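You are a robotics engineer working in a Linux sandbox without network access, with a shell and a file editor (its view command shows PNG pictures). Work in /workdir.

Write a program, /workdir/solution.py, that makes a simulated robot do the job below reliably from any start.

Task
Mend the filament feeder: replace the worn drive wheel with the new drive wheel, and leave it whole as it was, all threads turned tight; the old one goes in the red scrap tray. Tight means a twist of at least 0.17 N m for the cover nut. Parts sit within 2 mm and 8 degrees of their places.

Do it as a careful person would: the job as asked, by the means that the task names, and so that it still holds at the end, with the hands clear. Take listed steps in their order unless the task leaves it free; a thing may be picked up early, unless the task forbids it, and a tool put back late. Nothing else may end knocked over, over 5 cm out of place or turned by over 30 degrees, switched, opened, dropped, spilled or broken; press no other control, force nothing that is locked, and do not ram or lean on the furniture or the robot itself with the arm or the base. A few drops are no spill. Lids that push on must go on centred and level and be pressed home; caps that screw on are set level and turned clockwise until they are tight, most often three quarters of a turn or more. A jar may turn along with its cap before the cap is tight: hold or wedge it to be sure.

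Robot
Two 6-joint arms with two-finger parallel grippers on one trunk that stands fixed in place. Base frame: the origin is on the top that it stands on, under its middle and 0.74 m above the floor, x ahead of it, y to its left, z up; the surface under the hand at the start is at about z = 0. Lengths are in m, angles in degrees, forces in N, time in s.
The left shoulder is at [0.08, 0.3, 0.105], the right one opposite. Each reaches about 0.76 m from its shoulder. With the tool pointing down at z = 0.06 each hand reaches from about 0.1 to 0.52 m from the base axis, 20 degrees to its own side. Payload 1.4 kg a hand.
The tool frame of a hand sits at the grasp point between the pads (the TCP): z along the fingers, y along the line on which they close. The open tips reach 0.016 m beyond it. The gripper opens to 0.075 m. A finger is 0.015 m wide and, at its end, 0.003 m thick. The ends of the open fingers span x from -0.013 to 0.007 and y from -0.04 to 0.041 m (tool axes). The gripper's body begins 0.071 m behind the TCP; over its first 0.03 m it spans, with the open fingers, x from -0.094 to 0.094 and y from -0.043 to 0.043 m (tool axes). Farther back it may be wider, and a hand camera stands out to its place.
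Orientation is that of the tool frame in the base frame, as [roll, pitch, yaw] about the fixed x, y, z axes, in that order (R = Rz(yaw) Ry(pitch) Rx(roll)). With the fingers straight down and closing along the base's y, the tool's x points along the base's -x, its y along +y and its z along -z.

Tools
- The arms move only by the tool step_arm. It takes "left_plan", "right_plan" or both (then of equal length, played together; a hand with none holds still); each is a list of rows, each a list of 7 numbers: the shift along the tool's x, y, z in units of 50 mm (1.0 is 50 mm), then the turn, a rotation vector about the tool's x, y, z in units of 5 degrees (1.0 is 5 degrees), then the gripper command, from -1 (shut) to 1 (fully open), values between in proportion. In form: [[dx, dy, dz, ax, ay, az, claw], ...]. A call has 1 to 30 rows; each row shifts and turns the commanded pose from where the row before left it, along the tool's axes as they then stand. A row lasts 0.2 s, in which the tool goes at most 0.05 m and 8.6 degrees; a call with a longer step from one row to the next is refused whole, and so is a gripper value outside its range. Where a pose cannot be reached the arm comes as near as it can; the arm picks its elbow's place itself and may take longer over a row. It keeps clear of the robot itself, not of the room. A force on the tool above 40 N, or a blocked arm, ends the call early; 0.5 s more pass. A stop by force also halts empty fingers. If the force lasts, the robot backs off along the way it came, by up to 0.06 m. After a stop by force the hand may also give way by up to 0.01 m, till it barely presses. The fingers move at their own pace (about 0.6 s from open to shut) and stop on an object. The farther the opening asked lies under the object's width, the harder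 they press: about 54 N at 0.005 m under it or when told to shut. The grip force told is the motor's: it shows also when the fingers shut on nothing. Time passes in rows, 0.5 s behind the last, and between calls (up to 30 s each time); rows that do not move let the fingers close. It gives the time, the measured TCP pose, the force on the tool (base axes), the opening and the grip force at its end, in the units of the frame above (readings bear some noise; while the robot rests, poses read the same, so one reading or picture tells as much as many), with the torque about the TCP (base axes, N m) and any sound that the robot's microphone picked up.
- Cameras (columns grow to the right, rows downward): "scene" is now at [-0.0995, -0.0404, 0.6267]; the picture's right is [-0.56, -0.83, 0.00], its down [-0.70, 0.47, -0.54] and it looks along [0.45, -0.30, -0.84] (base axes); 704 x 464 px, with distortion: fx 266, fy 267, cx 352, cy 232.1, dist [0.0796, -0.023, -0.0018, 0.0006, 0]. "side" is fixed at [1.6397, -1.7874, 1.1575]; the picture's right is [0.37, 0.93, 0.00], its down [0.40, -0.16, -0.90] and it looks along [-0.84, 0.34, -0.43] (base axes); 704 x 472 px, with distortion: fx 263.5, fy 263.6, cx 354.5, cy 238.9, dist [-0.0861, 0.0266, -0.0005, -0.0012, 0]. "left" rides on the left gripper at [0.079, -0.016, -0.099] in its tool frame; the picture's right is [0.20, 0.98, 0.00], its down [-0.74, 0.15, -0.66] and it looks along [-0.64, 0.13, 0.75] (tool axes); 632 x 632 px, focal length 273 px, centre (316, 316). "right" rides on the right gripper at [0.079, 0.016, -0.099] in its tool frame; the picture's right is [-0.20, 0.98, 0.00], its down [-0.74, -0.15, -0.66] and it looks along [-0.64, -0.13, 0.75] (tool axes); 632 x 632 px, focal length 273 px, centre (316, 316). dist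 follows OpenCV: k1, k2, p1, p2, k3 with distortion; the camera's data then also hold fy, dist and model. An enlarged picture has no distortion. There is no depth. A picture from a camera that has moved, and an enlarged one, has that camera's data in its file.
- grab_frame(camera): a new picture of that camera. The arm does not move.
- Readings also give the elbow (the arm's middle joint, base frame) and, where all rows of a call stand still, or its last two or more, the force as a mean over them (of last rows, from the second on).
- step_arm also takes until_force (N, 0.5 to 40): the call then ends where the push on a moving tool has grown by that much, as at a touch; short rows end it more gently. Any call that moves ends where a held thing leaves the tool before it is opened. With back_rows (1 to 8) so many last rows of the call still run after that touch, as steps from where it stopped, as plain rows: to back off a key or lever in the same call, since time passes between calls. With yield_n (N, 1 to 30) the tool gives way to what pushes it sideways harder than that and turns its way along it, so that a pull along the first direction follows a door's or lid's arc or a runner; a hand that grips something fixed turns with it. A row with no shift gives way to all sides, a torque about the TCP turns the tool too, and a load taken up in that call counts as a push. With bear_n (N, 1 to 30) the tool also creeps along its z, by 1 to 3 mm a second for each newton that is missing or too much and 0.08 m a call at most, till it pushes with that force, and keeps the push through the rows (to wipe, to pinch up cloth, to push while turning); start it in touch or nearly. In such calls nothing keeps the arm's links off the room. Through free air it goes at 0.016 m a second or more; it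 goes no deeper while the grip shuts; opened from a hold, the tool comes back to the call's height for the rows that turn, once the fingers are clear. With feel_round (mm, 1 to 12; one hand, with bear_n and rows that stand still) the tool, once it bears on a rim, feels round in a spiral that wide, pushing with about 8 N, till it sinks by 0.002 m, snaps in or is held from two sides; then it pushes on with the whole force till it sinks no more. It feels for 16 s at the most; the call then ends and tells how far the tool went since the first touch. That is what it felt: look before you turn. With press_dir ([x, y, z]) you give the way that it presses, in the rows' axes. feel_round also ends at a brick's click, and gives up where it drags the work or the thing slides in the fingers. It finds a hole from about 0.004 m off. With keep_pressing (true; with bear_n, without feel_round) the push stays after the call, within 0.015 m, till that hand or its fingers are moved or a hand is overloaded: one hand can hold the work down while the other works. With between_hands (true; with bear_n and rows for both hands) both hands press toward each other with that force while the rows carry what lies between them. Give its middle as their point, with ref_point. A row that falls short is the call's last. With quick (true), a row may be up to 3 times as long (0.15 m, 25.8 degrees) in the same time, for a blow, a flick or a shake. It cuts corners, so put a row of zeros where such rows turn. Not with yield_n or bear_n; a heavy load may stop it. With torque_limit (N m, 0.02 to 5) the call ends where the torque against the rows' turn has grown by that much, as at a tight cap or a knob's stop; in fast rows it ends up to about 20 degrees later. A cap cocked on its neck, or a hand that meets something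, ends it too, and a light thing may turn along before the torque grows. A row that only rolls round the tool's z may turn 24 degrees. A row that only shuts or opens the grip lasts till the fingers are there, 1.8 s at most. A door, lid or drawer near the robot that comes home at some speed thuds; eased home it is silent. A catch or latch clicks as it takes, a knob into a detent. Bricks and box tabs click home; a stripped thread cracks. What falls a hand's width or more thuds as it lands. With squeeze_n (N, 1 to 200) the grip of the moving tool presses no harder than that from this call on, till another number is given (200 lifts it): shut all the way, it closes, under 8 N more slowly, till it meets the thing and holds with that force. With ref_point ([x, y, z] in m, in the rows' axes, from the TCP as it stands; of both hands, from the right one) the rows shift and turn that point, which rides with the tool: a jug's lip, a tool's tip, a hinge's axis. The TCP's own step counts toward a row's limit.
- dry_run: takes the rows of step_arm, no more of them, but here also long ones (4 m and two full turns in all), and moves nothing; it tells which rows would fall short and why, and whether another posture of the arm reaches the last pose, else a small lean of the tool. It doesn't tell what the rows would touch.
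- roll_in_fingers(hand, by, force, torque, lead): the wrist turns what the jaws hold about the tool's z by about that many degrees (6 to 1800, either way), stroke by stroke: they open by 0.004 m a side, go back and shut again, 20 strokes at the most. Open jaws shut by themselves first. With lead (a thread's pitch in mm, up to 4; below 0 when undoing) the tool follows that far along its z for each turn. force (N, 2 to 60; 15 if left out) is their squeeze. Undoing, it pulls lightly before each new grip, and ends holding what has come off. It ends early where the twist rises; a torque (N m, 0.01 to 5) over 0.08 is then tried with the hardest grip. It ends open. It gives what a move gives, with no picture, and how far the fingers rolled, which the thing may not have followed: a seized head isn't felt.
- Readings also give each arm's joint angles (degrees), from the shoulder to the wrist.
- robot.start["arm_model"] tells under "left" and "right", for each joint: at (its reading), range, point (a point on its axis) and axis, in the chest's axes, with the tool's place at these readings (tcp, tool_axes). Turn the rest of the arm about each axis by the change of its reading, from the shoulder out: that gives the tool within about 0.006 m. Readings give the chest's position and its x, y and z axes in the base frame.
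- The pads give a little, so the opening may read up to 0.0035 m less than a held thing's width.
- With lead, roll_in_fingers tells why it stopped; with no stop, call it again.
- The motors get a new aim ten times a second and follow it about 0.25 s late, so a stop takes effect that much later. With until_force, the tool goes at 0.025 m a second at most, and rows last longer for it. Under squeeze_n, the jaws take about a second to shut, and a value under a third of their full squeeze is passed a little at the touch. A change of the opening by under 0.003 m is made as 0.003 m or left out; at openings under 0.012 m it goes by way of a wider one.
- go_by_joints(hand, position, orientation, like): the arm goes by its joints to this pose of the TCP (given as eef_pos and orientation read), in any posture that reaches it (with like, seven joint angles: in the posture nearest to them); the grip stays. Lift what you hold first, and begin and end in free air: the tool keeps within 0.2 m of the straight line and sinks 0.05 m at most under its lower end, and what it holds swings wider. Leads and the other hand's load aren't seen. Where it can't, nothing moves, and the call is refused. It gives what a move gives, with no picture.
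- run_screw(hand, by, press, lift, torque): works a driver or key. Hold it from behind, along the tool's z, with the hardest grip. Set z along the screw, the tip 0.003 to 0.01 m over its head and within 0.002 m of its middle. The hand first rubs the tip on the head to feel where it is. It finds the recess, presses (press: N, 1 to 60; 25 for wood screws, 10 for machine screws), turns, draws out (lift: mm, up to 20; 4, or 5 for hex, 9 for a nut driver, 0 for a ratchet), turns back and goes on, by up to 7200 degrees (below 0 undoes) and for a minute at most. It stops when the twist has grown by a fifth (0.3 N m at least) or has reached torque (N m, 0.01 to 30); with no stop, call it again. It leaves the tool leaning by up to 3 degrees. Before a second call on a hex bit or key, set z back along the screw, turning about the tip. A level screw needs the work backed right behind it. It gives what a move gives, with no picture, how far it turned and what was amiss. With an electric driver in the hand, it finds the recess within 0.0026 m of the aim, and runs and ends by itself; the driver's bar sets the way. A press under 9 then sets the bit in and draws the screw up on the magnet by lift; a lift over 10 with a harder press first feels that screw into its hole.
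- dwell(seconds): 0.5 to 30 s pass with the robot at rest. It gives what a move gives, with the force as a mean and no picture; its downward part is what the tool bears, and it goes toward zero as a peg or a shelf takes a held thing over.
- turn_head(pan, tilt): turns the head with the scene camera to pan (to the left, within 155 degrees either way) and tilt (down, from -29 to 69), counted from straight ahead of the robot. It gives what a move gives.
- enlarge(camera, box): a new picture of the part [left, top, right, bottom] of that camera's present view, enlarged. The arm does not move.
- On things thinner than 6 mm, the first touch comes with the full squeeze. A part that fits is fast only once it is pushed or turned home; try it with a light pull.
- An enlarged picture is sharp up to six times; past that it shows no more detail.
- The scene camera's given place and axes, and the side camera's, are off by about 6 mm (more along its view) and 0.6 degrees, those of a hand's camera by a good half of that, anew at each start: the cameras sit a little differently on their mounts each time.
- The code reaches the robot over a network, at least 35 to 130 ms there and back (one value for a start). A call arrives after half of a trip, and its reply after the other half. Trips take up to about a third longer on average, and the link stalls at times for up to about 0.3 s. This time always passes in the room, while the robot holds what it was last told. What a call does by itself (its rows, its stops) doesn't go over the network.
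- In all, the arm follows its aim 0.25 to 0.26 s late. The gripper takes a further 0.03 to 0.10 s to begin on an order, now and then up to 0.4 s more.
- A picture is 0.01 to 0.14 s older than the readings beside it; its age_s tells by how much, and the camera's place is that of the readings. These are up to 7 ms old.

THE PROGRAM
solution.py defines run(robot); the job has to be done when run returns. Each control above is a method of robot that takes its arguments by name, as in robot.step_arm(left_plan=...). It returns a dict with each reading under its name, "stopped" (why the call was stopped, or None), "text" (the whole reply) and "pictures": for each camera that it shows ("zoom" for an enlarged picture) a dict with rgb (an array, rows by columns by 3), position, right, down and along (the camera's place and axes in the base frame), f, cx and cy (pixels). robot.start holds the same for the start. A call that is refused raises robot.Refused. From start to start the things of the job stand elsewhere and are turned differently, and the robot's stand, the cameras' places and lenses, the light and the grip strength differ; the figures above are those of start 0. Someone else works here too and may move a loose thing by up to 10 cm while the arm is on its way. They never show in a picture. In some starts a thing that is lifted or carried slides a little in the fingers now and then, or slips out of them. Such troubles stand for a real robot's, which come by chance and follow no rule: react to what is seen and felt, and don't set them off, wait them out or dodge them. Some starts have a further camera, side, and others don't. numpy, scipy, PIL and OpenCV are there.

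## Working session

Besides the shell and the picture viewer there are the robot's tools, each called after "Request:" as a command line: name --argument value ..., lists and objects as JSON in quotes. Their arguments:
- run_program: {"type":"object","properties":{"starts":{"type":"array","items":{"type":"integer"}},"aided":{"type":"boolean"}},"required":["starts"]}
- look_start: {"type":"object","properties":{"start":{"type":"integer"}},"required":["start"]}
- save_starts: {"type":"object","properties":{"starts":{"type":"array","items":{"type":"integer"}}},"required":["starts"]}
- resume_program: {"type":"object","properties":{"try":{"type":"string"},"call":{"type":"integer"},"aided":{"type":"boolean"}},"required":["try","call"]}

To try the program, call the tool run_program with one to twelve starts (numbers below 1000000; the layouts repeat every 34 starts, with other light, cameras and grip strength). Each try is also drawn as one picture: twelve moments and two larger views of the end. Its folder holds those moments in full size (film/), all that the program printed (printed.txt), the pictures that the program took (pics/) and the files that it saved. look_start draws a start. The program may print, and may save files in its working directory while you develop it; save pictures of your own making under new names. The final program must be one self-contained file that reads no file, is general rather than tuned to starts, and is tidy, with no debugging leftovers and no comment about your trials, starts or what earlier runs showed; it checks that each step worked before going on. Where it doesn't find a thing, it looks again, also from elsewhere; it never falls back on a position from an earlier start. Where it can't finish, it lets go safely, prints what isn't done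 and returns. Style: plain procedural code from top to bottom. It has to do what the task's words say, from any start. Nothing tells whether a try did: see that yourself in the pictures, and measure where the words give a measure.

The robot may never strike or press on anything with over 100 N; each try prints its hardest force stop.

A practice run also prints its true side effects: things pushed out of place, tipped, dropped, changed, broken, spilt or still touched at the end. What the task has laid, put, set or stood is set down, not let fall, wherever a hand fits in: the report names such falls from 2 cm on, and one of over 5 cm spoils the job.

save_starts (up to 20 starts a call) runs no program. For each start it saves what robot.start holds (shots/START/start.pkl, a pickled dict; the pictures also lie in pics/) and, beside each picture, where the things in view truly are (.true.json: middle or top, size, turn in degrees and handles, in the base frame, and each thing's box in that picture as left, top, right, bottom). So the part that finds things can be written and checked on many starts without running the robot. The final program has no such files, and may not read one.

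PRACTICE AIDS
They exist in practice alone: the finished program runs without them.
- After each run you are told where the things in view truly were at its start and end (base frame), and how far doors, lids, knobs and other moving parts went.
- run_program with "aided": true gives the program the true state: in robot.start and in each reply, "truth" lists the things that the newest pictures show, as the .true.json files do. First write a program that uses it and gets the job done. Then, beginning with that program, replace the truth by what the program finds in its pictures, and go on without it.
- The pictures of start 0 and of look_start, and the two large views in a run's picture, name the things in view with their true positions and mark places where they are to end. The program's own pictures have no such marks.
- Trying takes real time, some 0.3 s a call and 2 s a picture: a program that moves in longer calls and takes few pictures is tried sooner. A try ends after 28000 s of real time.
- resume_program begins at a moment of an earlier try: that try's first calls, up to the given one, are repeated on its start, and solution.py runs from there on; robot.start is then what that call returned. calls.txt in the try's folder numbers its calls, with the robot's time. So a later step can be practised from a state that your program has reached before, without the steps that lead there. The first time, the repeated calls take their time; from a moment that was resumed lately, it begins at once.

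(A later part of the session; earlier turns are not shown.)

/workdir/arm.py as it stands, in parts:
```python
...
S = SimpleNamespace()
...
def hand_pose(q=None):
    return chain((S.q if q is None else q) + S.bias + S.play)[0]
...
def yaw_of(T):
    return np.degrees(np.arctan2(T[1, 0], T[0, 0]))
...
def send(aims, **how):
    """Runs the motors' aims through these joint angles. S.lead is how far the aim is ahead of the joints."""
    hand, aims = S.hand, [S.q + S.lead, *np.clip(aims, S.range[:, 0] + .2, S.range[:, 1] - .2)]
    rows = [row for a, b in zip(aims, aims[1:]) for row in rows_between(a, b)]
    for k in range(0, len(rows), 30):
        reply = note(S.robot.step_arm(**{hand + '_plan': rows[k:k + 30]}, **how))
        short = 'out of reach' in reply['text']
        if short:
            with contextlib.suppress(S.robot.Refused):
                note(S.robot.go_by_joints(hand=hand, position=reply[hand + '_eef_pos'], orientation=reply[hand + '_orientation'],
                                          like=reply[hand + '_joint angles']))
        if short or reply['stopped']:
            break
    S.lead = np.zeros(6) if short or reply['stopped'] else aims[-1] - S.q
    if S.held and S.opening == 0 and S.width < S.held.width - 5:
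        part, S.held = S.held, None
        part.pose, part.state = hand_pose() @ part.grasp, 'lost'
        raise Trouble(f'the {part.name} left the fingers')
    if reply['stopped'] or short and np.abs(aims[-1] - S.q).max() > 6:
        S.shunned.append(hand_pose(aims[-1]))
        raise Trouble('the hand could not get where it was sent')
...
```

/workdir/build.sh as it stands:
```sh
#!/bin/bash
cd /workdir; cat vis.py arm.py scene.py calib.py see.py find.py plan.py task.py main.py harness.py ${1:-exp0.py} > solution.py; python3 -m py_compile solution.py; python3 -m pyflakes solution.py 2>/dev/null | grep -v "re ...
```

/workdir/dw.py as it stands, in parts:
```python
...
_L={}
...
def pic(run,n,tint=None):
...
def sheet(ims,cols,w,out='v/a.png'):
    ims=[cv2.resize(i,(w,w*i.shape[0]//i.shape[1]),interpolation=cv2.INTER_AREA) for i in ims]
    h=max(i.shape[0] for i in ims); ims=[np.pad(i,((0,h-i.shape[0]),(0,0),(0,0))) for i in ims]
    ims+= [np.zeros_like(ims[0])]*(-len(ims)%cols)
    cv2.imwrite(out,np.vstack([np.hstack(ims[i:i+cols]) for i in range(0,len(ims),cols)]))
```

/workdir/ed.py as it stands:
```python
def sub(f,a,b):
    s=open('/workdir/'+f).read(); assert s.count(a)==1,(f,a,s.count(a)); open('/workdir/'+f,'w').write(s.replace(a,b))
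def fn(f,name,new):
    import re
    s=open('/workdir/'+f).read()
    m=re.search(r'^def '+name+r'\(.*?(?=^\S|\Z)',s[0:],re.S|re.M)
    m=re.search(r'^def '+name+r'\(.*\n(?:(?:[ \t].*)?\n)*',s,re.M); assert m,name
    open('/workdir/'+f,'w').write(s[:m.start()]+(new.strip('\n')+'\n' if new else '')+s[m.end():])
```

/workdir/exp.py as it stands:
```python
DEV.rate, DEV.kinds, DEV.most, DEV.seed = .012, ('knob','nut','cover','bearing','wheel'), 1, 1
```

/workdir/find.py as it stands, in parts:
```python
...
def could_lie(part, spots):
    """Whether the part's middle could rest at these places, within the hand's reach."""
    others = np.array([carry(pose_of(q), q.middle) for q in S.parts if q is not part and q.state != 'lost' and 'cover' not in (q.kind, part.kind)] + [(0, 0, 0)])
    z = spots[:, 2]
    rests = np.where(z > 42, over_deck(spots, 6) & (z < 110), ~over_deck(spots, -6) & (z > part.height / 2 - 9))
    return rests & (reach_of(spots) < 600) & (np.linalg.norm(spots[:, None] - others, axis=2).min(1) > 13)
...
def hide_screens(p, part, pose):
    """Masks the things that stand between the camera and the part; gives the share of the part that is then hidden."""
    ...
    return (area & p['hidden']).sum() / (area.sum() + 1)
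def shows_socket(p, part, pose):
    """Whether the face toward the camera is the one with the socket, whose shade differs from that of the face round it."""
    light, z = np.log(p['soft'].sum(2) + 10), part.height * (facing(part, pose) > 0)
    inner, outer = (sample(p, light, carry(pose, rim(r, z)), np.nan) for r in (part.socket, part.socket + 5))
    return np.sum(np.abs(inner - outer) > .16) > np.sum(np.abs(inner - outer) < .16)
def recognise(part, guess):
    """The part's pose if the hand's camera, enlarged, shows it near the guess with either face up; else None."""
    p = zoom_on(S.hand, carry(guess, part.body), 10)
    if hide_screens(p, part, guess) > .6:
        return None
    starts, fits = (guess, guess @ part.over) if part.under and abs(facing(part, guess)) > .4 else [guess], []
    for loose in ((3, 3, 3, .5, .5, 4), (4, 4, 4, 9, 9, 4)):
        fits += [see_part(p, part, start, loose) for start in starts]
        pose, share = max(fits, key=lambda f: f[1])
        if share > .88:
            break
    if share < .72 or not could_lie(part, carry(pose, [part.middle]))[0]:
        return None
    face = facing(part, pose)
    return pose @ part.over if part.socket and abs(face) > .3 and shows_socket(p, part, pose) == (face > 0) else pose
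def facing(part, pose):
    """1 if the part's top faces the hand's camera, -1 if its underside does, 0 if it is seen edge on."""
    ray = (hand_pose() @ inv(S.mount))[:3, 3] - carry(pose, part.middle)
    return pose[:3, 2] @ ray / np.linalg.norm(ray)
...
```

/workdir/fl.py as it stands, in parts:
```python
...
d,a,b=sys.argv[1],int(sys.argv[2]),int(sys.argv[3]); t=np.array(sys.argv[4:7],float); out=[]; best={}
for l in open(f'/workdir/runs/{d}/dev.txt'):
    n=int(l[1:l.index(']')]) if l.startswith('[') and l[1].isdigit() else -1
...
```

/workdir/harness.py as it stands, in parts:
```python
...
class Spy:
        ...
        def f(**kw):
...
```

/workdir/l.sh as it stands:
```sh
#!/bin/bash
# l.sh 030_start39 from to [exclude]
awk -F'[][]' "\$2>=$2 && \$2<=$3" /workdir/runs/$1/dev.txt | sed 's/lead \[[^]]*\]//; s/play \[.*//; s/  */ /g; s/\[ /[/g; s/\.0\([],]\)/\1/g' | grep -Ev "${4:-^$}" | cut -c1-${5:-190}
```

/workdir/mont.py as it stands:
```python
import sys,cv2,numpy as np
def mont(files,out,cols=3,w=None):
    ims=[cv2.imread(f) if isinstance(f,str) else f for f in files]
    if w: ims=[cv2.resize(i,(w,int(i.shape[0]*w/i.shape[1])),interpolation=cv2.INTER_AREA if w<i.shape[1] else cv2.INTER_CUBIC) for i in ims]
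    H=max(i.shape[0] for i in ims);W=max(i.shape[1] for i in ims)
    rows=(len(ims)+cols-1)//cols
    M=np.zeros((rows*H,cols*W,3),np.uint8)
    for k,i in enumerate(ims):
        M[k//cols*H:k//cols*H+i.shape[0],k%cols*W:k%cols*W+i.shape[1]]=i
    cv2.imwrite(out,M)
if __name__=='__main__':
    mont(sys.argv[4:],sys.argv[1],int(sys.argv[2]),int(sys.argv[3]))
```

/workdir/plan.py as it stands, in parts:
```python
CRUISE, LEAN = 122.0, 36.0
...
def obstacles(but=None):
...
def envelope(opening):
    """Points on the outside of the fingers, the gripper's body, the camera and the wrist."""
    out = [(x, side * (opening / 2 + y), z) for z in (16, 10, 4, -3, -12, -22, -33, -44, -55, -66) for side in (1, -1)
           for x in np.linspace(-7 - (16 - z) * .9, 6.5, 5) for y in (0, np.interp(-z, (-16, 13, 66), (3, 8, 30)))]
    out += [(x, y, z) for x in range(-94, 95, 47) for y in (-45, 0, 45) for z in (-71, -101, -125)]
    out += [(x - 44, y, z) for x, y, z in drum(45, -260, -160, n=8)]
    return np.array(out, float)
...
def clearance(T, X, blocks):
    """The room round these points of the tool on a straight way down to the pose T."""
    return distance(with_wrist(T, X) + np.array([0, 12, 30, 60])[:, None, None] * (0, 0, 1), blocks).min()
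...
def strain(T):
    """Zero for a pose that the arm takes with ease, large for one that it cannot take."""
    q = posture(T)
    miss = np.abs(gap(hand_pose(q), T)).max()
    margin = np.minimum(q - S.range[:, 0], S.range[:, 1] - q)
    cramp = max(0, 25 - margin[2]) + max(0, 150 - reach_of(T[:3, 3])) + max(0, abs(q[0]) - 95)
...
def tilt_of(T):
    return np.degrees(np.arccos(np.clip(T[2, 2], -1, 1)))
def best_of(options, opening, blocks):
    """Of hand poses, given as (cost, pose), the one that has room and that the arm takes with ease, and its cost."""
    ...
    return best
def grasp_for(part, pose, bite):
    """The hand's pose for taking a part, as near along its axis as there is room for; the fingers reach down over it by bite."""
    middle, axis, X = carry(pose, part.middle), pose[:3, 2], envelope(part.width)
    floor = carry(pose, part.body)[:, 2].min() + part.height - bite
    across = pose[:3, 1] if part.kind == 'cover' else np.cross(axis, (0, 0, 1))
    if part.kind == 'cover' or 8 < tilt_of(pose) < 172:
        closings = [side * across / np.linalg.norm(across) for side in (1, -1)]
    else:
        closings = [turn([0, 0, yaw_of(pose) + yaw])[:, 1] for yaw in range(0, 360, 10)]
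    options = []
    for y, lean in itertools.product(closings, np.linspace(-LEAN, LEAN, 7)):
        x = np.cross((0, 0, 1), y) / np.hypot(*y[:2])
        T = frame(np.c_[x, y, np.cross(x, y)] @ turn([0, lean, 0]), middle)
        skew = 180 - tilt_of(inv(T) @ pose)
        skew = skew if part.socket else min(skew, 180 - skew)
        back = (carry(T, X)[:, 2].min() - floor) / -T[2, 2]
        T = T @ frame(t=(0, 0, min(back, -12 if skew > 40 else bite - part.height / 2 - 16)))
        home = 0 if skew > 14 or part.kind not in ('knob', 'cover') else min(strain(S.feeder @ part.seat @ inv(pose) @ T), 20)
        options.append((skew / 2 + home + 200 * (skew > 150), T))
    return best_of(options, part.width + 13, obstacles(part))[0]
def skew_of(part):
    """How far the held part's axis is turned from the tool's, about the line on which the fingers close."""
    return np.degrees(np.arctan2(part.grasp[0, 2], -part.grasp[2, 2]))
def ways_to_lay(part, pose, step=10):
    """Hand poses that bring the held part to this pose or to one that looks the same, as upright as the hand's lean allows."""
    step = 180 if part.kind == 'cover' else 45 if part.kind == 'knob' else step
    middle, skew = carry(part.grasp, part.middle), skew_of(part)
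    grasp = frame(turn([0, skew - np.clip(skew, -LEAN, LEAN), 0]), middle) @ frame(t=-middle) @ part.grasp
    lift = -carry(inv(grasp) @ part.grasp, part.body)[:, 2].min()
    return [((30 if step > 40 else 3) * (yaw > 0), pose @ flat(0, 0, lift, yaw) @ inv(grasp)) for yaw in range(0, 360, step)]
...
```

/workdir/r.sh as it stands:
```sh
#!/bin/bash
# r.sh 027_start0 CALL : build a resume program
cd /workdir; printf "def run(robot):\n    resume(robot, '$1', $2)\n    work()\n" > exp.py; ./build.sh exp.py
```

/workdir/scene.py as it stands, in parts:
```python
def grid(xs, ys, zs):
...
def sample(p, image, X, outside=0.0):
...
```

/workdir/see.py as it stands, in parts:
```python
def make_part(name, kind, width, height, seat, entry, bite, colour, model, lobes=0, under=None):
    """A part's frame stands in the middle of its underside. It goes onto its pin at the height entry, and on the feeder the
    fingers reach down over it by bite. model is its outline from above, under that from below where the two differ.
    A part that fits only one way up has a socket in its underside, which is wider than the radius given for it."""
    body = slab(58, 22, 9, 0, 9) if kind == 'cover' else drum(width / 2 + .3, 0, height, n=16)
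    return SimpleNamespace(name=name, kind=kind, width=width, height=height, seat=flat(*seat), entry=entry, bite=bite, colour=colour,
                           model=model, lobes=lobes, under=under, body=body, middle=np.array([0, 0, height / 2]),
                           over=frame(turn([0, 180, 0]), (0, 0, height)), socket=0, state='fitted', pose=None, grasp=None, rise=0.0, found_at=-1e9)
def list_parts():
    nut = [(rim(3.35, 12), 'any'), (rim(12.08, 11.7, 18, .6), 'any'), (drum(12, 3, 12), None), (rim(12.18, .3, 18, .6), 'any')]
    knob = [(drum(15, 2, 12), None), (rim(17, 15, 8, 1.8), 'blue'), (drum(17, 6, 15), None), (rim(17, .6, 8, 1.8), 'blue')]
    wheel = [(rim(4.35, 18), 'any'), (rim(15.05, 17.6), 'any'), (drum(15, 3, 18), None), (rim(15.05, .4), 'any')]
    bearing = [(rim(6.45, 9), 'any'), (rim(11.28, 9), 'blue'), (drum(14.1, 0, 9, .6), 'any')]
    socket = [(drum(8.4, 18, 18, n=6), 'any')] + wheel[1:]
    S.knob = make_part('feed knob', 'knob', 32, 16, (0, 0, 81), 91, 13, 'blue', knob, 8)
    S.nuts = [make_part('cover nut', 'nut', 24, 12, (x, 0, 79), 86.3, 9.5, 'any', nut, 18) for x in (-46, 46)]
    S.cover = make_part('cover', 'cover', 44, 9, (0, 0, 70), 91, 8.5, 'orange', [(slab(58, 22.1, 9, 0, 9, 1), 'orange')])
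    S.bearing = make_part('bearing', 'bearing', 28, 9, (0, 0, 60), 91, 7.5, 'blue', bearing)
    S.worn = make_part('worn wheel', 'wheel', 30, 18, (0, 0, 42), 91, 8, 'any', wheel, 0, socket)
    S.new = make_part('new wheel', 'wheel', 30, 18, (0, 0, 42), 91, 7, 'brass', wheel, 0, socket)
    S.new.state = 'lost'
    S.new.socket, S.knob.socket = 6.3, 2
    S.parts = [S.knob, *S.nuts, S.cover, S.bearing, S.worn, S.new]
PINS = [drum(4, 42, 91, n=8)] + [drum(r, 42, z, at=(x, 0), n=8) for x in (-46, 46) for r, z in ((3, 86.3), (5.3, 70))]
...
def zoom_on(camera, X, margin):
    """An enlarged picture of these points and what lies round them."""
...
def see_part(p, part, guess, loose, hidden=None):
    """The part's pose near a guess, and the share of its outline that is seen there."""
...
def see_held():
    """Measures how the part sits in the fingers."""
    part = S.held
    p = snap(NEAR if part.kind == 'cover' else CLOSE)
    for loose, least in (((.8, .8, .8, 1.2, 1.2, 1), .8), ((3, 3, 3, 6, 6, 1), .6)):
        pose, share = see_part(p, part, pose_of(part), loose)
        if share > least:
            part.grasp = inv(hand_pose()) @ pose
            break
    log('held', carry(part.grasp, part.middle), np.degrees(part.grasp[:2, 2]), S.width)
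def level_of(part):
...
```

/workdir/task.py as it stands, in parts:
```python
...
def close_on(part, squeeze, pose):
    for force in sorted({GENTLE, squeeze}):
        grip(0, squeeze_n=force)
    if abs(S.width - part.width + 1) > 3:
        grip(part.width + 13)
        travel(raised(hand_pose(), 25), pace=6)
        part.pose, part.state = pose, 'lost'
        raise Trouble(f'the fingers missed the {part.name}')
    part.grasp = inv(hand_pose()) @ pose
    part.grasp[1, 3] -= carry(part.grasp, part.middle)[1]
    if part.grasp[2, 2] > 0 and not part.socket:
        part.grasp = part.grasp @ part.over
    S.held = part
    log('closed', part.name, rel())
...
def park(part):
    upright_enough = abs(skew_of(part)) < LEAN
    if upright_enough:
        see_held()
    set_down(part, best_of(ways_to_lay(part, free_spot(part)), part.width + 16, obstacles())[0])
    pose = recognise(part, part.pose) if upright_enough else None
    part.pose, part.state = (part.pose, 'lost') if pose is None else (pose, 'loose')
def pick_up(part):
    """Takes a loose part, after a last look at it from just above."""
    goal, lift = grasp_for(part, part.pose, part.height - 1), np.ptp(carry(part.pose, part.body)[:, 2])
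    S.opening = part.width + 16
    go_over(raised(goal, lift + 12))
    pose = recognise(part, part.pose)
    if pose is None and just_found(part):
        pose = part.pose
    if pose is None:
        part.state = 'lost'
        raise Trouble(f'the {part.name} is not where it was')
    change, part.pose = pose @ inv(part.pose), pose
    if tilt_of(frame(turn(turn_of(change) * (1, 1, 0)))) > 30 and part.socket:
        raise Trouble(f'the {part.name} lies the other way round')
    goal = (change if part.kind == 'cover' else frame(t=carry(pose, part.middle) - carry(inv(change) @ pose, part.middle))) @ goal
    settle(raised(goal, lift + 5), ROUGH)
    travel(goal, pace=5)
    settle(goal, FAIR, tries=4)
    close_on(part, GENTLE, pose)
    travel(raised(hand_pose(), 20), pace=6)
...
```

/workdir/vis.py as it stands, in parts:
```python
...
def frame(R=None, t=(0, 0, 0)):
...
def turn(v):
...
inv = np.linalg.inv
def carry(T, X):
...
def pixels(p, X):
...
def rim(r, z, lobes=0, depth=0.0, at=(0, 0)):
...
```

```bash
cd /workdir && ./l.sh 037_start42 340 371 "feeder|down" 150 | head -30; ./l.sh 037_start43 405 475 "feeder|down|see " 220 | head -50; cd runs/037_start42; python3 ../../mont.py /workdir/v/a.png 4 330 c031.png c347.png c352.png c357.png
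```

```text
[345] see worn wheel 0.78 144 [-1.78 0.68 0.69 -0.12 -0.1 0. ]
[345] see worn wheel 0.63 132 [-1.1 0.93 -1.16 -0.03 0.01 0.09]
[345] see worn wheel 0.92 163 [-1.71 0.26 -0.18 -2.51 0.58 0. ]
[345] see worn wheel 0.65 135 [-1.43 -0.19 -0.04 -2.81 -4.88 0.46]
[345] CHECKPOINT next
[347] see new wheel 0.96 250 [-0.23 0.27 0.91 -0.06 0.08 -0. ]
[347] see new wheel 0.75 225 [-0.1 0.35 0.89 0. 0.09 -0.21]
[348] TROUBLE the new wheel lies the other way round BELIEF [-22.03 123.43 9.57] yaw 82.5 tilt 179.7 TRUE [-22.04 122.96 9. ] yaw -169 tilt 0
[348] CHECKPOINT trouble
[352] see new wheel 0.67 160 [-2.61 -0.52 -2.68 -0. -0.02 -1.76]
[352] see new wheel 0.92 188 [-1.69 -1.47 -0.71 0.03 0.03 -0. ]
[353] TROUBLE the new wheel lies the other way round BELIEF [-23.27 125.3 8.87] yaw -97.5 tilt 0.3 TRUE [-22.04 122.96 9. ] yaw -169 tilt 0
[353] CHECKPOINT trouble
[357] see new wheel 0.98 254 [1.68 1.54 0.63 -0.11 -0.04 0. ]
[357] see new wheel 0.76 223 [1.97 1.17 0.6 -0.09 -0.01 0.67]
[358] TROUBLE the new wheel lies the other way round BELIEF [-21.96 123.43 9.49] yaw 82.5 tilt 179.7 TRUE [-22.04 122.96 9. ] yaw -169 tilt 0
[358] CHECKPOINT trouble
[362] see new wheel 0.66 162 [-2.53 -1.72 -2.66 0.02 -0.04 -0.45]
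[362] see new wheel 0.83 170 [-2.87 -1.21 -4.22 -0.05 -0.03 0. ]
[362] see new wheel 0.66 161 [-2.15 -2.26 -2.98 -3.22 -2.42 -0.87]
[362] see new wheel 0.99 202 [-2.89 -1.81 -3.39 -4.23 0.4 -0. ]
[363] TROUBLE the new wheel lies the other way round BELIEF [-23.39 126.56 6.12] yaw -97.5 tilt 4.4 TRUE [-22.04 122.96 9. ] yaw -169 tilt 0
[363] CHECKPOINT trouble
[367] see new wheel 0.75 193 [2.93 1.17 3.65 0.97 -0.35 -0. ]
[367] see new wheel 0.6 176 [3.05 -0.29 4.05 0.61 -0.58 -2.38]
[367] see new wheel 0.96 248 [2.87 1.35 3.58 4.29 -0.47 -0. ]
[367] see new wheel 0.73 217 [2.53 1.94 3.55 4.31 0.51 -2.18]
[368] TROUBLE the new wheel lies the other way round BELIEF [-22.16 123.46 9.56] yaw 82.5 tilt 179.8 TRUE [-22.04 122.96 9. ] yaw -169 tilt 0
[368] CHECKPOINT trouble
[371] END 852.2 7
[408] closed new wheel tip [-72.85 107.82 6.72] lean [0.16 0.4 ] yaw 34.0 w 29.4 F [-1.6 -0.8 2.3] M [-0.04 0.01 -0.05] j6 4
[410] held [-0.49 0.12 7.51] [0.35 0.43] 29.4
[410] CHECKPOINT new wheel held
[412] held [-0.45 0.11 7.48] [0.31 0.45] 29.4
[427] aimed new wheel tip [0.31 -0.09 100.88] lean [0.19 -0.72] yaw 0.4 w 29.4 F [-0.4 0. -1. ] M [-0.04 0.02 -0.02] j6 61 BELIEF [-0.15 -0.17 103.4 ] tilt 0
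[428] sunk 77.86 tip [0.2 0.63 84.34] lean [-0.02 -0.82] yaw 0.3 w 29.4 F [0.1 -0.1 0. ] M [0.02 0. -0.02] j6 61 BELIEF [-0.25 0.55 86.86] tilt 0
[429] pushed 51.63 tip [0.32 0.85 58.11] lean [0.09 -0.52] yaw 0.4 w 29.4 F [0.1 0.1 4.1] M [-0.01 0.01 -0.01] j6 61 BELIEF [-0.13 0.76 60.63] tilt 0
[435] level new wheel 0.94 52.26 BELIEF [-0. -0. 51.] yaw -0.0 tilt 0.0 TRUE [0. 0. 61.] yaw -11 tilt 0
[440] closed new wheel tip [0.14 -0.07 67.77] lean [-0.11 -0.16] yaw 35.1 w 29.0 F [1.2 -1.2 2.4] M [0. -0.01 -0.01] j6 31
[441] wheel 52.9 tip [-0.8 0.23 68.41] lean [-0.45 -0.85] yaw 27.3 w 29.0 F [1.2 -0.5 4.4] M [-0.01 0. 0.05] j6 37
[442] wheel 51.92 tip [-0.94 0.29 67.43] lean [-0.02 -0.1 ] yaw 19.6 w 29.0 F [0. -1.3 7.3] M [-0.06 0.01 0.07] j6 44
[443] wheel 52.84 tip [-0.75 0.47 68.35] lean [-0.5 -0.99] yaw 11.8 w 29.0 F [1.3 -0.8 2.9] M [-0.05 0.03 0. ] j6 51
[444] wheel 52.14 tip [-0.75 0.32 67.65] lean [-0.07 -0.04] yaw 3.9 w 29.0 F [1.2 -0.8 7.6] M [-0.06 0. 0.01] j6 58
[445] wheel 52.5 tip [-0.76 0.6 68.01] lean [-0.63 -0.95] yaw -3.8 w 29.0 F [0.5 0.5 4.2] M [-0.06 0.07 0.03] j6 65
[446] wheel 45.4 tip [-0.41 0.42 60.91] lean [-0.18 -0.1 ] yaw -12.1 w 29.0 F [1.5 -0.1 -0.4] M [0. 0.01 -0.02] j6 73
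[451] level new wheel 0.88 42.26 BELIEF [0. -0. 51.] yaw -0.0 tilt 0.0 TRUE [0. 0. 51.] yaw -58 tilt 0
[451] CHECKPOINT next
[457] closed bearing tip [-47.77 -107.86 6.54] lean [0.2 -0.16] yaw 20.1 w 26.9 F [-0.2 -0.9 1. ] M [-0.03 0.02 -0.05] j6 44
[459] held [-0.03 0.12 11.71] [0.04 0.26] 26.9
[459] CHECKPOINT bearing held
[462] held [0.17 0.14 11.47] [-0.19 0.39] 26.6
[467] aimed bearing tip [-0.17 -0.01 100.72] lean [-0.36 -0.34] yaw 0.2 w 26.6 F [1.5 -0.1 -0.4] M [0.01 -0.01 0.01] j6 62 BELIEF [-0.01 -0.16 99.25] tilt 0
[468] sunk 86.75 tip [0.59 0.29 92.72] lean [-0.16 -0.44] yaw 0.2 w 26.6 F [0.3 0.6 5.3] M [-0.05 0.03 0.01] j6 62 BELIEF [0.76 0.14 91.25] tilt 0
[469] pushed 71.75 tip [1.99 -0.05 77.72] lean [0.37 -1.24] yaw 0.1 w 26.6 F [0.5 -1.4 14.3] M [-0.07 0.08 0.02] j6 61 BELIEF [2.17 -0.22 76.25] tilt 1
[473] STOPPED step_arm INJECTED drop
[473] TROUBLE the hand could not get where it was sent BELIEF [1.28 -0.04 62.48] tilt 1
[473] CHECKPOINT trouble
[474] held [1.3 0.41 -4.13] [-0.23 -0.27] 28.7
[474] CHECKPOINT bearing held
```

View /workdir/v/a.png

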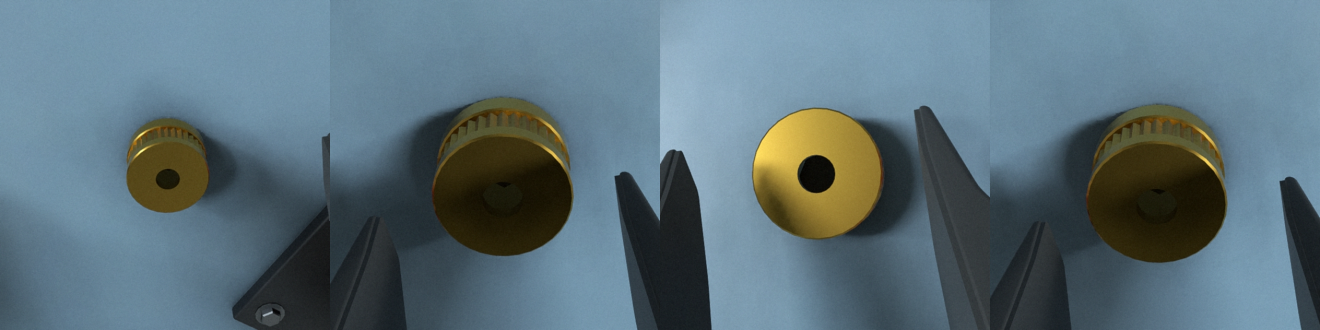

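```bash
cd /workdir && cat mv.py | head -20; python3 mv.py 37.67 | head; ./l.sh 037_start67 940 1010 "feeder|down" 190 | head -40; ./l.sh 037_start67 695 722 "feeder|see " 220
```

```text
import sys,glob,numpy as np
from lg import load
for d in sorted(glob.glob('/workdir/runs/%03d_start*'%int(sys.argv[1]))):
    L=load(sys.argv[1]+'.'+d.split('start')[1]); last={}
    for e in L:
        for t in e.get('truth') or []:
            if 'centre' in t and t['name'] in ('leaflet','red scrap tray','notepad','masking tape','pen pot'):
                c=np.array(t['centre'])*1e3
                if t['name'] in last and np.abs(c-last[t['name']][1]).max()>2: print(d[-9:],t['name'],last[t['name']][0],e['n'],c-last[t['name']][1])
                last[t['name']]=e['n'],c
[944] see feed knob 0.96 150 [0.69 0. 0.83 0.06 0.15 9.12]
[944] see feed knob 0.94 148 [0.65 0.06 -2.03 0.22 0.2 9.12]
[944] see feed knob 0.92 145 [0.63 0.01 -4.93 0.33 0.2 0.16]
[944] see feed knob 0.91 145 [0.61 0.07 -7.82 0.44 0.25 0.13]
[944] see feed knob 0.95 149 [0.68 0.02 0.04 0.1 0.16 9.12]
[945] level feed knob 0.95 81.87 BELIEF [0. 0. 89.] yaw -0.0 tilt 0.0 TRUE [0. 0. 89.] yaw 45 tilt 0
[945] CHECKPOINT next
[947] see worn wheel 0 0 None
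[947] see worn wheel 0 0 None
[947] see worn wheel 0 0 None
[947] see worn wheel 0 0 None
[949] TROUBLE the worn wheel is not in the tray BELIEF [-193.49 -83.95 14.38] yaw -110.2 tilt 0.1 TRUE [-95.66 -184.7 13. ] yaw -14 tilt 0
[949] CHECKPOINT trouble
[952] likely worn wheel [(0.53, [-40, -9, 77], 90), (0.46, [-76, -133, 17], 90), (0.46, [-14, -3, 59], 90), (0.46, [-38, -16, 77], 90), (0.45, [-26, 2, 59], 90), (0.45, [-62, 15, 95], 90)]
[954] see worn wheel 0 0 None
[954] see worn wheel 0 0 None
[954] see worn wheel 0 0 None
[954] see worn wheel 0.61 51 [2.94 -1.27 4.79 15.2 29.54 -0.09]
[959] likely worn wheel [(0.53, [-50, -33, 77], 90), (0.53, [-47, 19, 59], 90), (0.52, [-44, -12, 95], 90), (0.5, [-44, -31, 53], 0), (0.5, [-48, -21, 95], 90), (0.48, [-43, -25, 59], 90)]
[960] see worn wheel 0.21 56 [-1.1 1.32 2.17 0.03 -0.11 -0. ]
[960] see worn wheel 0.21 66 [-1.72 0.54 2.96 0.02 -0. 7.18]
[960] see worn wheel 0.32 82 [-0.51 2.54 8.42 16.14 3.37 -0. ]
[960] see worn wheel 0.27 70 [-0.37 4.02 7.14 19.18 0.27 1.1 ]
[961] see worn wheel 0.24 61 [-2.99 -0.32 1.16 0.07 -0.17 0.91]
[961] see worn wheel 0.25 53 [3.53 -1.25 1.58 0.26 0.09 0. ]
[961] see worn wheel 0.53 133 [2.23 -2.25 7.07 -10.21 -27.51 0.03]
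[961] see worn wheel 0.27 58 [0.99 1.04 -2.07 10.26 17.85 0. ]
[965] see worn wheel 0.26 46 [5.22 7.06 -2.13 -0.04 0.02 -0.88]
[965] see worn wheel 0.25 40 [3.69 4.27 -0.81 -0. 0.04 -0. ]
[965] see worn wheel 0.35 59 [-9. 1.84 6.68 4.85 -4.27 1.1 ]
[965] see worn wheel 0.28 44 [4.13 7.02 0.63 7.27 -5.16 0. ]
[966] likely worn wheel [(0.54, [-6, -28, 59], 90), (0.53, [-8, 15, 53], 0), (0.51, [-8, 19, 59], 90), (0.51, [23, -2, 53], 0), (0.51, [-41, -22, 53], 0), (0.48, [-56, 7, 59], 90)]
[967] see worn wheel 0.32 34 [2.17 0.15 1.21 0.01 0.04 -0. ]
[967] see worn wheel 0.32 37 [0.26 -0.34 -0.41 0.02 0.02 0.48]
[967] see worn wheel 0.35 32 [-6.42 1.05 -2.55 -1.54 19.61 0. ]
[967] see worn wheel 0.44 47 [-6.39 -0.25 -3.67 -12.88 10. 0.26]
[969] see worn wheel 0.33 41 [-3.84 -1.74 1.62 -0.01 -0.08 3.18]
[969] see worn wheel 0.3 33 [-1.95 1.12 0.77 -0.04 0.01 0. ]
[969] see worn wheel 0.43 31 [2.94 -8.49 -5.5 -16.88 -24.12 -2.98]
[969] see worn wheel 0.34 37 [-1.61 0.58 0.6 -3.68 3.75 0. ]
[697] FOUND cover nut BELIEF [-107.79 -106.54 12.52] yaw -4.6 tilt 91.6 TRUE [-108.73 -106.9 12. ] yaw 15 tilt 90
[706] closed cover nut tip [-109.37 -106.46 14.72] lean [11.38 -31.65] yaw 110.0 w 26.0 F [-0.2 0.6 0.6] M [0.09 -0.05 0.01] j6 28
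[708] spot cover nut 29.89 [-60. -108. 0.]
[714] down tip [-63.88 -105.83 32.88] lean [-36.81 -2.3 ] yaw -175.2 w 26.0 F [-7.8 6. 28.1] M [-0.17 0.06 0.09] j6 66 [5. 2.57 -24.39 3.01 -2.76 -0.61]
[716] STOPPED step_arm stopped in row 1 (left hand): the force on the tool passed its limit at 40 N (the readings are from after the stop); the commanded pose is now the measured one
[716] TEXT step_arm ['the right forearm leant on something, up to 5 N']
[717] TROUBLE the hand could not get where it was sent BELIEF [-65.86 -105.97 31.75] TRUE unseen
[717] CHECKPOINT trouble
[722] TROUBLE the cover nut is not where it was BELIEF [-65.86 -105.97 31.75] TRUE unseen
[722] CHECKPOINT troubleTraceback (most recent call last):
  File "/workdir/mv.py", line 3, in <module>
    for d in sorted(glob.glob('/workdir/runs/%03d_start*'%int(sys.argv[1]))):
                                                          ~~~^^^^^^^^^^^^^
ValueError: invalid literal for int() with base 10: '37.67'
```

```bash
cd /workdir && python3 mv.py 37 | head -20; cd runs/037_start67; ls c7[0-2]*.png c9[4-9]*.png c10[0-9]*.png | tr '\n' ' '; python3 ../../mont.py /workdir/v/a.png 3 440 c708.png c720.png c952.png
```

```text
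7_start67 red scrap tray 705 706 [ 23. -26.   0.]
7_start67 leaflet 705 706 [3. 0. 0.]
7_start67 red scrap tray 706 707 [-6.  9.  9.]
7_start67 red scrap tray 708 709 [151.  53.  99.]
7_start67 leaflet 708 709 [45. -6.  0.]
7_start67 red scrap tray 709 710 [ -1.  -3. -66.]
7_start67 leaflet 709 710 [36. -9.  0.]
7_start67 red scrap tray 710 711 [ 2. -3.  0.]
7_start67 leaflet 710 711 [ 4. -1.  0.]
7_start67 red scrap tray 715 742 [-49. -40. -42.]
c1000.png c1001.png c1002.png c1003.png c1004.png c1005.png c1008.png c1009.png c1010.png c1011.png c1012.png c1014.png c1015.png c1016.png c1018.png c1019.png c1020.png c1021.png c1023.png c1024.png c1025.png c1026.png c1027.png c1028.png c1029.png c1032.png c1033.png c1034.png c1035.png c1038.png c1039.png c1040.png c1041.png c1042.png c1044.png c1045.png c1046.png c1047.png c1048.png c1051.png c1052.png c1053.png c1054.png c1055.png c1056.png c1057.png c1060.png c1061.png c1062.png c1063.png c1064.png c1066.png c1067.png c1068.png c1069.png c1070.png c1071.png c1073.png c1074.png c1075.png c1076.png c1077.png c1079.png c1080.png c1081.png c1082.png c1083.png c1084.png c1085.png c1087.png c1088.png c1089.png c1090.png c1091.png c1092.png c1094.png c1095.png c1096.png c1097.png c1098.png c1099.png c708.png c720.png c725.png c726.png c729.png c943.png c944.png c947.png c952.png c953.png c954.png c955.png c959.png c960.png c961.png c965.png c966.png c967.png c969.png c970.png c971.png c973.png c974.png c975.png c978.png c979.png c980.png c981.png c982.png c985.png c986.png c987.png c989.png c990.png c993.png c994.png c997.png c998.png 
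```

View /workdir/v/a.png

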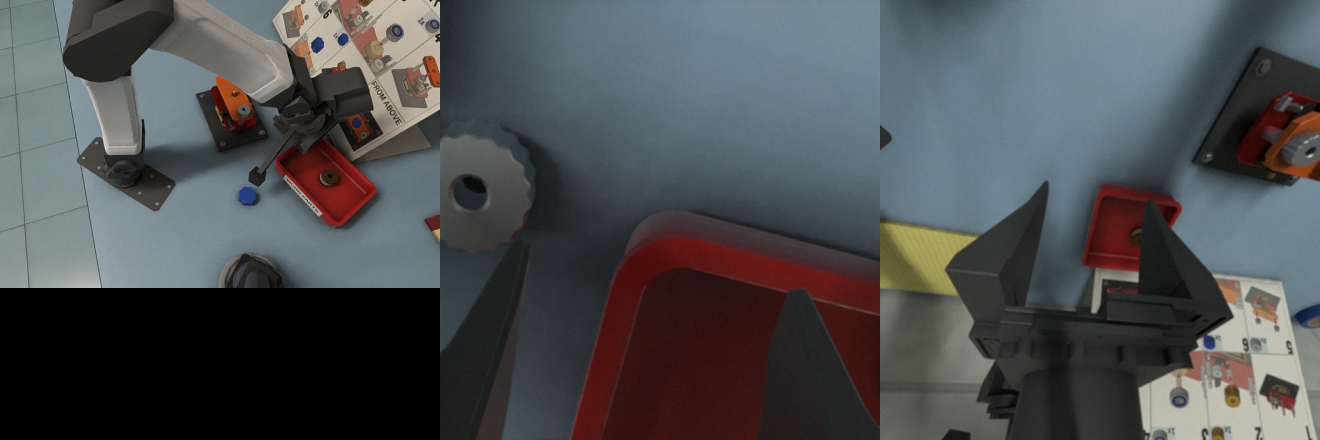

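```bash
cd /workdir && cat runs/03[0-7]_*/dev.txt | grep -E "^\[[0-9]+\] closed" | sed -E 's/.*closed (.*) tip.* w ([0-9.]+) F.*/\1|\2/' | python3 -c "
import sys,collections,numpy as np
d=collections.defaultdict(list)
for l in sys.stdin:
    a,b=l.strip().split('|'); d[a].append(float(b))
for k,v in d.items(): print(k,len(v),np.percentile(v,[0,1,5,50,95,99,100]).round(1))
"
cat > t17.py <<'EOF'
exec(open('dw.py').read())
import glob,re
log=lambda *a: None
for d in sorted(glob.glob('runs/03[347]_start*')):
    run=str(int(d[5:8]))+'.'+d.split('start')[1]
    lines=open(d+'/dev.txt').read().split('\n'); out=[]
    ns=sorted({int(l[1:l.index(']')]) for l in lines if 'see feed knob' in l})
    for n in ns:
        try: p=pic(run,n)
        except Exception as e: continue
        k=S.knob
        if k.state!='loose' or S.held is k: continue
        pose,share=see_part(p,k,k.pose,(4,4,4,9,9,4))
        if share<.72: continue
        light=np.log(p['soft'].sum(2)+10); z=16*(facing(k,pose)>0)
        a,b=(sample(p,light,carry(pose,rim(r,z)),np.nan) for r in (2,7))
        out.append(round(float(np.nanmedian(b-a)),2))
    _L.clear(); print(run,out,end='; ')
EOF
python3 t17.py 2>&1 | tail -5
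```

```text
feed knob 96 [30.4 30.4 30.6 30.9 31.2 31.3 33.8]
cover nut 1728 [22.2 22.4 22.5 22.7 22.9 23.  26. ]
cover 89 [43.  43.  43.2 43.3 43.5 43.6 43.6]
bearing 119 [26.1 26.2 26.2 26.6 27.  28.1 28.3]
worn wheel 45 [28.8 28.8 28.9 29.  29.2 29.3 29.3]
new wheel 77 [28.9 29.  29.  29.3 29.4 29.5 29.5]
33.161 []; 33.35 [0.17, -0.01]; 33.37 [-0.01, 0.01]; 33.48 [-0.0, -0.01]; 33.49 [-0.05, 0.02]; 33.50 [0.02, 0.02]; 33.51 [-0.01, 0.01]; 33.52 [-0.01, 0.02]; 33.53 [-0.01, 0.0]; 33.55 [0.0, 0.03]; 33.58 [0.03, 0.03]; 34.161 [-0.09]; 34.39 [-0.02, -0.03, 0.01]; 34.44 [-0.02]; 34.56 [-0.01]; 34.57 [0.0, 0.02, 0.02]; 34.60 [0.0]; 34.61 [0.01]; 34.62 [-0.0, 0.01]; 34.63 [0.01]; 34.64 [-0.01, 0.01]; 34.66 [-0.04, -0.0, 0.01]; 34.67 [0.0]; 37.36 [-0.01, 0.0, 0.12]; 37.38 [-0.01, 0.01]; 37.40 []; 37.41 [-0.01, -0.0, 0.01]; 37.42 [0.0]; 37.43 [0.04]; 37.45 [-0.01, 0.01]; 37.56 [-0.01]; 37.59 [-0.06, 0.01, 0.9, 0.2, 0.01]; 37.63 [0.02, 0.01]; 37.66 [-0.01, 0.01]; 37.67 [0.01, 0.01]; 
```

```bash
cd /workdir && cat > e1.py <<'EOF'
from ed import *
fn('find.py', 'shows_socket', '''
def shows_hole(p, part, pose):
    """Whether the face toward the camera is dark in its middle."""
    light, z = np.log(p['soft'].sum(2) + 10), part.height * (facing(part, pose) > 0)
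    inner, outer = (sample(p, light, carry(pose, rim(r, z)), np.nan) for r in (2, 7))
    return np.sum(outer - inner > .35) > np.sum(outer - inner < .35)
''')
fn('find.py', 'recognise', '''
def recognise(part, guess):
    """The part's pose if the hand's camera, enlarged, shows it near the guess with either face up; else None."""
    p = zoom_on(S.hand, carry(guess, part.body), 10)
    if hide_screens(p, part, guess) > .6:
        return None
    starts, fits = (guess, guess @ part.over) if part.under and abs(facing(part, guess)) > .4 else [guess], []
    for loose in ((3, 3, 3, .5, .5, 4), (4, 4, 4, 9, 9, 4)):
        fits += [see_part(p, part, start, loose) for start in starts]
        pose, share = max(fits, key=lambda f: f[1] + .015 * f[0][:3, 2] @ guess[:3, 2])
        if share > .88:
            break
    if share < .72 or not could_lie(part, carry(pose, [part.middle]))[0]:
        return None
    face = facing(part, pose)
    return pose @ part.over if part is S.knob and abs(face) > .3 and shows_hole(p, part, pose) == (face > 0) else pose
''')
sub('see.py', "socket=0", "sided=False")
sub('see.py', "    S.new.socket, S.knob.socket = 6.3, 2\n", "    S.new.sided = S.knob.sided = True\n")
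sub('see.py', """under that from below where the two differ.
    A part that fits only one way up has a socket in its underside, which is wider than the radius given for it.\"\"\"""", """under that from below where the two differ.
    A sided part fits only one way up.\"\"\"""")
sub('plan.py', "part.socket", "part.sided")
sub('task.py', "not part.socket", "not part.sided")
sub('task.py', "and part.socket", "and part.sided")
fn('plan.py', 'grasp_for', '''
def grasp_for(part, pose, bite):
    """The hand's pose for taking a part, as near along its axis as there is room for; the fingers reach down over it by bite."""
    middle, axis, X = carry(pose, part.middle), pose[:3, 2], envelope(part.width)
    floor = carry(pose, part.body)[:, 2].min() + part.height - bite
    across = pose[:3, 1] if part.kind == 'cover' else np.cross(axis, (0, 0, 1))
    if part.kind == 'cover':
        closings = [across, -across]
    elif abs(axis[2]) < .99:
        closings = [turn([0, 0, yaw]) @ across / np.linalg.norm(across) for yaw in range(0, 360, 90 if abs(axis[2]) < .3 else 180)]
    else:
        closings = [turn([0, 0, yaw_of(pose) + yaw])[:, 1] for yaw in range(0, 360, 10)]
    options = []
    for y, lean in itertools.product(closings, np.linspace(-LEAN, LEAN, 7)):
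        x = np.cross((0, 0, 1), y) / np.hypot(*y[:2])
        T = frame(np.c_[x, y, np.cross(x, y)] @ turn([0, lean, 0]), middle)
        skew = 180 - tilt_of(inv(T) @ pose)
        skew = skew if part.sided else min(skew, 180 - skew)
        back = (carry(T, X)[:, 2].min() - floor) / -T[2, 2]
        T = T @ frame(t=(0, 0, min(back, -12 if skew > 40 else bite - part.height / 2 - 16)))
        home = 0 if skew > 14 or part.kind not in ('knob', 'cover') else min(strain(S.feeder @ part.seat @ inv(pose) @ T), 20)
        options.append((skew / 2 + abs(lean) / 20 + home + 200 * (skew > 150), T))
    return best_of(options, part.width + 13, obstacles(part))[0]
''')
fn('plan.py', 'skew_of', '''
def skew_of(part):
    """How far the held part's axis is turned from the tool's."""
    return 180 - tilt_of(part.grasp)
def by_its_faces(part):
    return abs(part.grasp[1, 2]) > .7
def span_of(part):
    return part.height if by_its_faces(part) else part.width
''')
sub('plan.py', """    middle, skew = carry(part.grasp, part.middle), skew_of(part)
    grasp = frame(turn([0, skew - np.clip(skew, -LEAN, LEAN), 0]), middle) @ frame(t=-middle) @ part.grasp
""", """    middle, hinge = carry(part.grasp, part.middle), np.cross((0, 0, 1), part.grasp[:3, 2])
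    left = max(0, skew_of(part) - (0 if by_its_faces(part) else LEAN))
    grasp = frame(turn(left * hinge / (np.linalg.norm(hinge) + 1e-9)), middle) @ frame(t=-middle) @ part.grasp
""")
s=open('task.py').read().replace('abs(skew_of(part))','skew_of(part)'); open('task.py','w').write(s)
sub('arm.py', "S.width < S.held.width - 5", "S.width < span_of(S.held) - 5")
sub('task.py', """    if abs(S.width - part.width + 1) > 3:
""", """    part.grasp = inv(hand_pose()) @ pose
    if abs(S.width - span_of(part) + 1) > 2.2:
""")
sub('task.py', """    part.grasp = inv(hand_pose()) @ pose
    part.grasp[1, 3]""", """    part.grasp[1, 3]""")
EOF
python3 e1.py; grep -n "skew_of" task.py; ./r.sh 037_start67 688
```

```text
160:    upright_enough = skew_of(part) < LEAN
190:            if skew_of(part) < LEAN:
192:            if skew_of(part) < skew:
```

```bash
cd /workdir && cat > e1.py <<'EOF'
from ed import *
sub('task.py', """> 2.2:
""", """> 2.2:
        S.shunned.append(hand_pose())
""")
EOF
python3 e1.py; ./r.sh 037_start67 688
```

```text
(no output)
```

Request:
resume_program --try "037_start67" --call 688 --aided true

```text
start 67: the program ran to its end; ended at 2439 s after 460 calls; force stops 0; side effects: none; picture: runs/038_start67/film.png
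truly, at the start (base frame, m): new drive wheel middle [0.186, 0.136, 0.009], turned -26.0 degrees; feeder cover middle [0.284, 0.186, 0.074], turned -130.0 degrees; cover nut middle [0.314, 0.221, 0.085], turned -130.0 degrees; cover nut middle [0.254, 0.151, 0.085], turned -130.0 degrees; feed knob middle [0.284, 0.186, 0.089], turned -130.0 degrees; red scrap tray top [0.22, -0.014, 0.003], turned -139.0 degrees; notepad middle [0.248, -0.399, 0.004], turned -42.0 degrees; leaflet middle [0.51, 0.017, 0.133], turned -136.0 degrees; red scrap tray middle [0.22, -0.014, 0.015], turned -139.0 degrees
truly, at the end (base frame, m): feeder cover middle [0.283, 0.186, 0.074], turned -130.0 degrees; cover nut middle [0.314, 0.221, 0.085], turned 153.0 degrees; cover nut middle [0.254, 0.151, 0.085], turned -150.0 degrees; feed knob middle [0.284, 0.186, 0.089], turned -130.0 degrees; worn drive wheel middle [0.241, -0.04, 0.013], turned 148.0 degrees; red scrap tray top [0.24, -0.036, 0.003], turned -115.0 degrees; notepad middle [0.248, -0.399, 0.004], turned -42.0 degrees; red scrap tray middle [0.24, -0.036, 0.015], turned -115.0 degrees; leaflet middle [0.511, 0.017, 0.133], turned -136.0 degrees
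The feeder is mended and the worn wheel is in the scrap tray.
```

```bash
cd /workdir && ./l.sh 038_start67 688 790 "feeder|down|see |likely|turned" 200 | head -24
```

```text
[688] CHECKPOINT next
[696] FOUND cover nut BELIEF [-108.45 -105.94 13.35] yaw -60.7 tilt 92.2 TRUE [-108.73 -106.9 12. ] yaw 15 tilt 90
[709] TROUBLE the fingers missed the cover nut BELIEF [-108.45 -105.94 13.35] yaw -60.7 tilt 92.2 TRUE [-107.56 -109.84 12. ] yaw 16 tilt 90
[709] CHECKPOINT trouble
[720] FOUND cover nut BELIEF [-107.87 -107.58 14.46] yaw -136.9 tilt 92.0 TRUE [-107.56 -109.84 12. ] yaw 16 tilt 90
[733] TROUBLE the fingers missed the cover nut BELIEF [-107.87 -107.58 14.46] yaw -136.9 tilt 92.0 TRUE [-107.56 -109.84 12. ] yaw 15 tilt 90
[733] CHECKPOINT trouble
```

```bash
cd /workdir && ./l.sh 038_start67 733 900 "feeder|down|see |likely|turned" 200 | head -8; python3 mv.py 38; cat > t18.py <<'EOF'
exec(open('dw.py').read())
ims=[]
for n in (692,695,699,723):
    p=pic('38.67',n); print(p['e']['n'])
    im=p['rgb'][...,::-1].copy()
    for z in (0,30):
        X=np.vstack([grid(np.linspace(-75,75,60),(-55,55),[z]),grid((-75,75),np.linspace(-55,55,40),[z])])
        for u in pixels(p,carry(p['view']@S.tray,X)): cv2.circle(im,tuple(int(v) for v in u),1,(0,255,0),-1)
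    ims.append(im)
sheet(ims,4,350)
p=pic('38.67',699); nut=[q for q in S.nuts if q.state=='loose'][0]
print(carry(inv(S.tray)@nut.pose,nut.middle),(inv(S.tray)@nut.pose)[:3,2], S.tray[:3,3],yaw_of(S.tray),S.feeder[:3,3],yaw_of(S.feeder))
old=best_of
def best_of(options,opening,blocks):
    X=envelope(opening)
    for c,T in options: print(round(c),(inv(S.tray)@T)[:3,1],(inv(S.tray)@T)[:3,2],round(clearance(T,X,blocks),1),round(strain(T),1))
    r=old(options,opening,blocks); print(inv(S.tray)@r[0],r[1]); return r
grasp_for(nut,nut.pose,11)
EOF
python3 t18.py
```

```text
[733] TROUBLE the fingers missed the cover nut BELIEF [-107.87 -107.58 14.46] yaw -136.9 tilt 92.0 TRUE [-107.56 -109.84 12. ] yaw 15 tilt 90
[733] CHECKPOINT trouble
[829] FOUND cover nut BELIEF [-104.65 -107.81 13.53] yaw -138.4 tilt 92.1 TRUE [-107.56 -109.84 12. ] yaw 15 tilt 90
[837] closed cover nut tip [-104.48 -106.98 16.11] lean [-11.7 -2.97] yaw -164.2 w 11.8 F [-0.7 0.5 0.2] M [0.02 0.02 -0.03] j6 99
[839] spot cover nut 21.06 [-72. -108. 0.]
[856] FOUND cover nut BELIEF [-76.67 -104.37 11.12] yaw -10.2 tilt 89.6 TRUE [-77.36 -105.38 12. ] yaw 153 tilt 90
[865] closed cover nut tip [-78.38 -103.39 16.98] lean [-0.26 0.11] yaw 154.0 w 11.8 F [-0.2 0. 0.2] M [0.06 0. -0.02] j6 60
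[867] spot cover nut 20.36 [-72. -108. 0.]
8_start67 red scrap tray 704 705 [ 21. -22.   0.]
692
695
698
722
[87.19 -6.96 13.31] [-0.45  0.89 -0.04] [220. -20.   0.] 39.0 [283.1  180.79  -0.04] 49.08741416103587
30 [0.89 0.45 0.  ] [ 0.26 -0.52 -0.81] -3.4 0.4
35 [0.89 0.45 0.  ] [ 0.18 -0.36 -0.91] -3.5 0.4
41 [0.89 0.45 0.  ] [ 0.09 -0.19 -0.98] -3.4 0.4
44 [0.89 0.45 0.  ] [ 0.  0. -1.] -4.8 0.3
39 [0.89 0.45 0.  ] [-0.09  0.19 -0.98] -38.7 0.3
33 [0.89 0.45 0.  ] [-0.18  0.36 -0.91] -75.1 25.5
28 [0.89 0.45 0.  ] [-0.26  0.52 -0.81] -88.0 107.8
46 [-0.45  0.89  0.  ] [ 0.52  0.26 -0.81] -3.3 332.5
45 [-0.45  0.89  0.  ] [ 0.36  0.18 -0.91] -3.0 167.0
45 [-0.45  0.89  0.  ] [ 0.19  0.09 -0.98] -3.3 23.0
44 [-0.45  0.89  0.  ] [ 0.  0. -1.] -3.3 1.8
45 [-0.45  0.89  0.  ] [-0.19 -0.09 -0.98] -3.3 1.7
45 [-0.45  0.89  0.  ] [-0.36 -0.18 -0.91] -2.9 1.6
46 [-0.45  0.89  0.  ] [-0.52 -0.26 -0.81] -4.0 1.5
28 [-0.89 -0.45  0.  ] [-0.26  0.52 -0.81] -68.3 1079.5
33 [-0.89 -0.45  0.  ] [-0.18  0.36 -0.91] -46.9 970.6
39 [-0.89 -0.45  0.  ] [-0.09  0.19 -0.98] -27.1 895.0
44 [-0.89 -0.45  0.  ] [ 0.  0. -1.] -4.8 825.8
41 [-0.89 -0.45  0.  ] [ 0.09 -0.19 -0.98] -3.3 768.0
35 [-0.89 -0.45  0.  ] [ 0.18 -0.36 -0.91] -3.4 728.5
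30 [-0.89 -0.45  0.  ] [ 0.26 -0.52 -0.81] -3.4 718.0
46 [ 0.45 -0.89  0.  ] [-0.52 -0.26 -0.81] -4.0 1.2
45 [ 0.45 -0.89  0.  ] [-0.36 -0.18 -0.91] -3.5 1.2
45 [ 0.45 -0.89  0.  ] [-0.19 -0.09 -0.98] -3.0 1.1
44 [ 0.45 -0.89  0.  ] [ 0.  0. -1.] -3.5 1.0
45 [ 0.45 -0.89  0.  ] [ 0.19  0.09 -0.98] -3.3 0.9
45 [ 0.45 -0.89  0.  ] [ 0.36  0.18 -0.91] -15.0 0.8
46 [ 0.45 -0.89  0.  ] [ 0.52  0.26 -0.81] -41.8 0.7
[[-0.36  0.89  0.26 84.01]
 [ 0.72  0.45 -0.52 -0.66]
 [-0.59  0.   -0.81 23.02]
 [ 0.    0.    0.    1.  ]] 77.25360540718357
```

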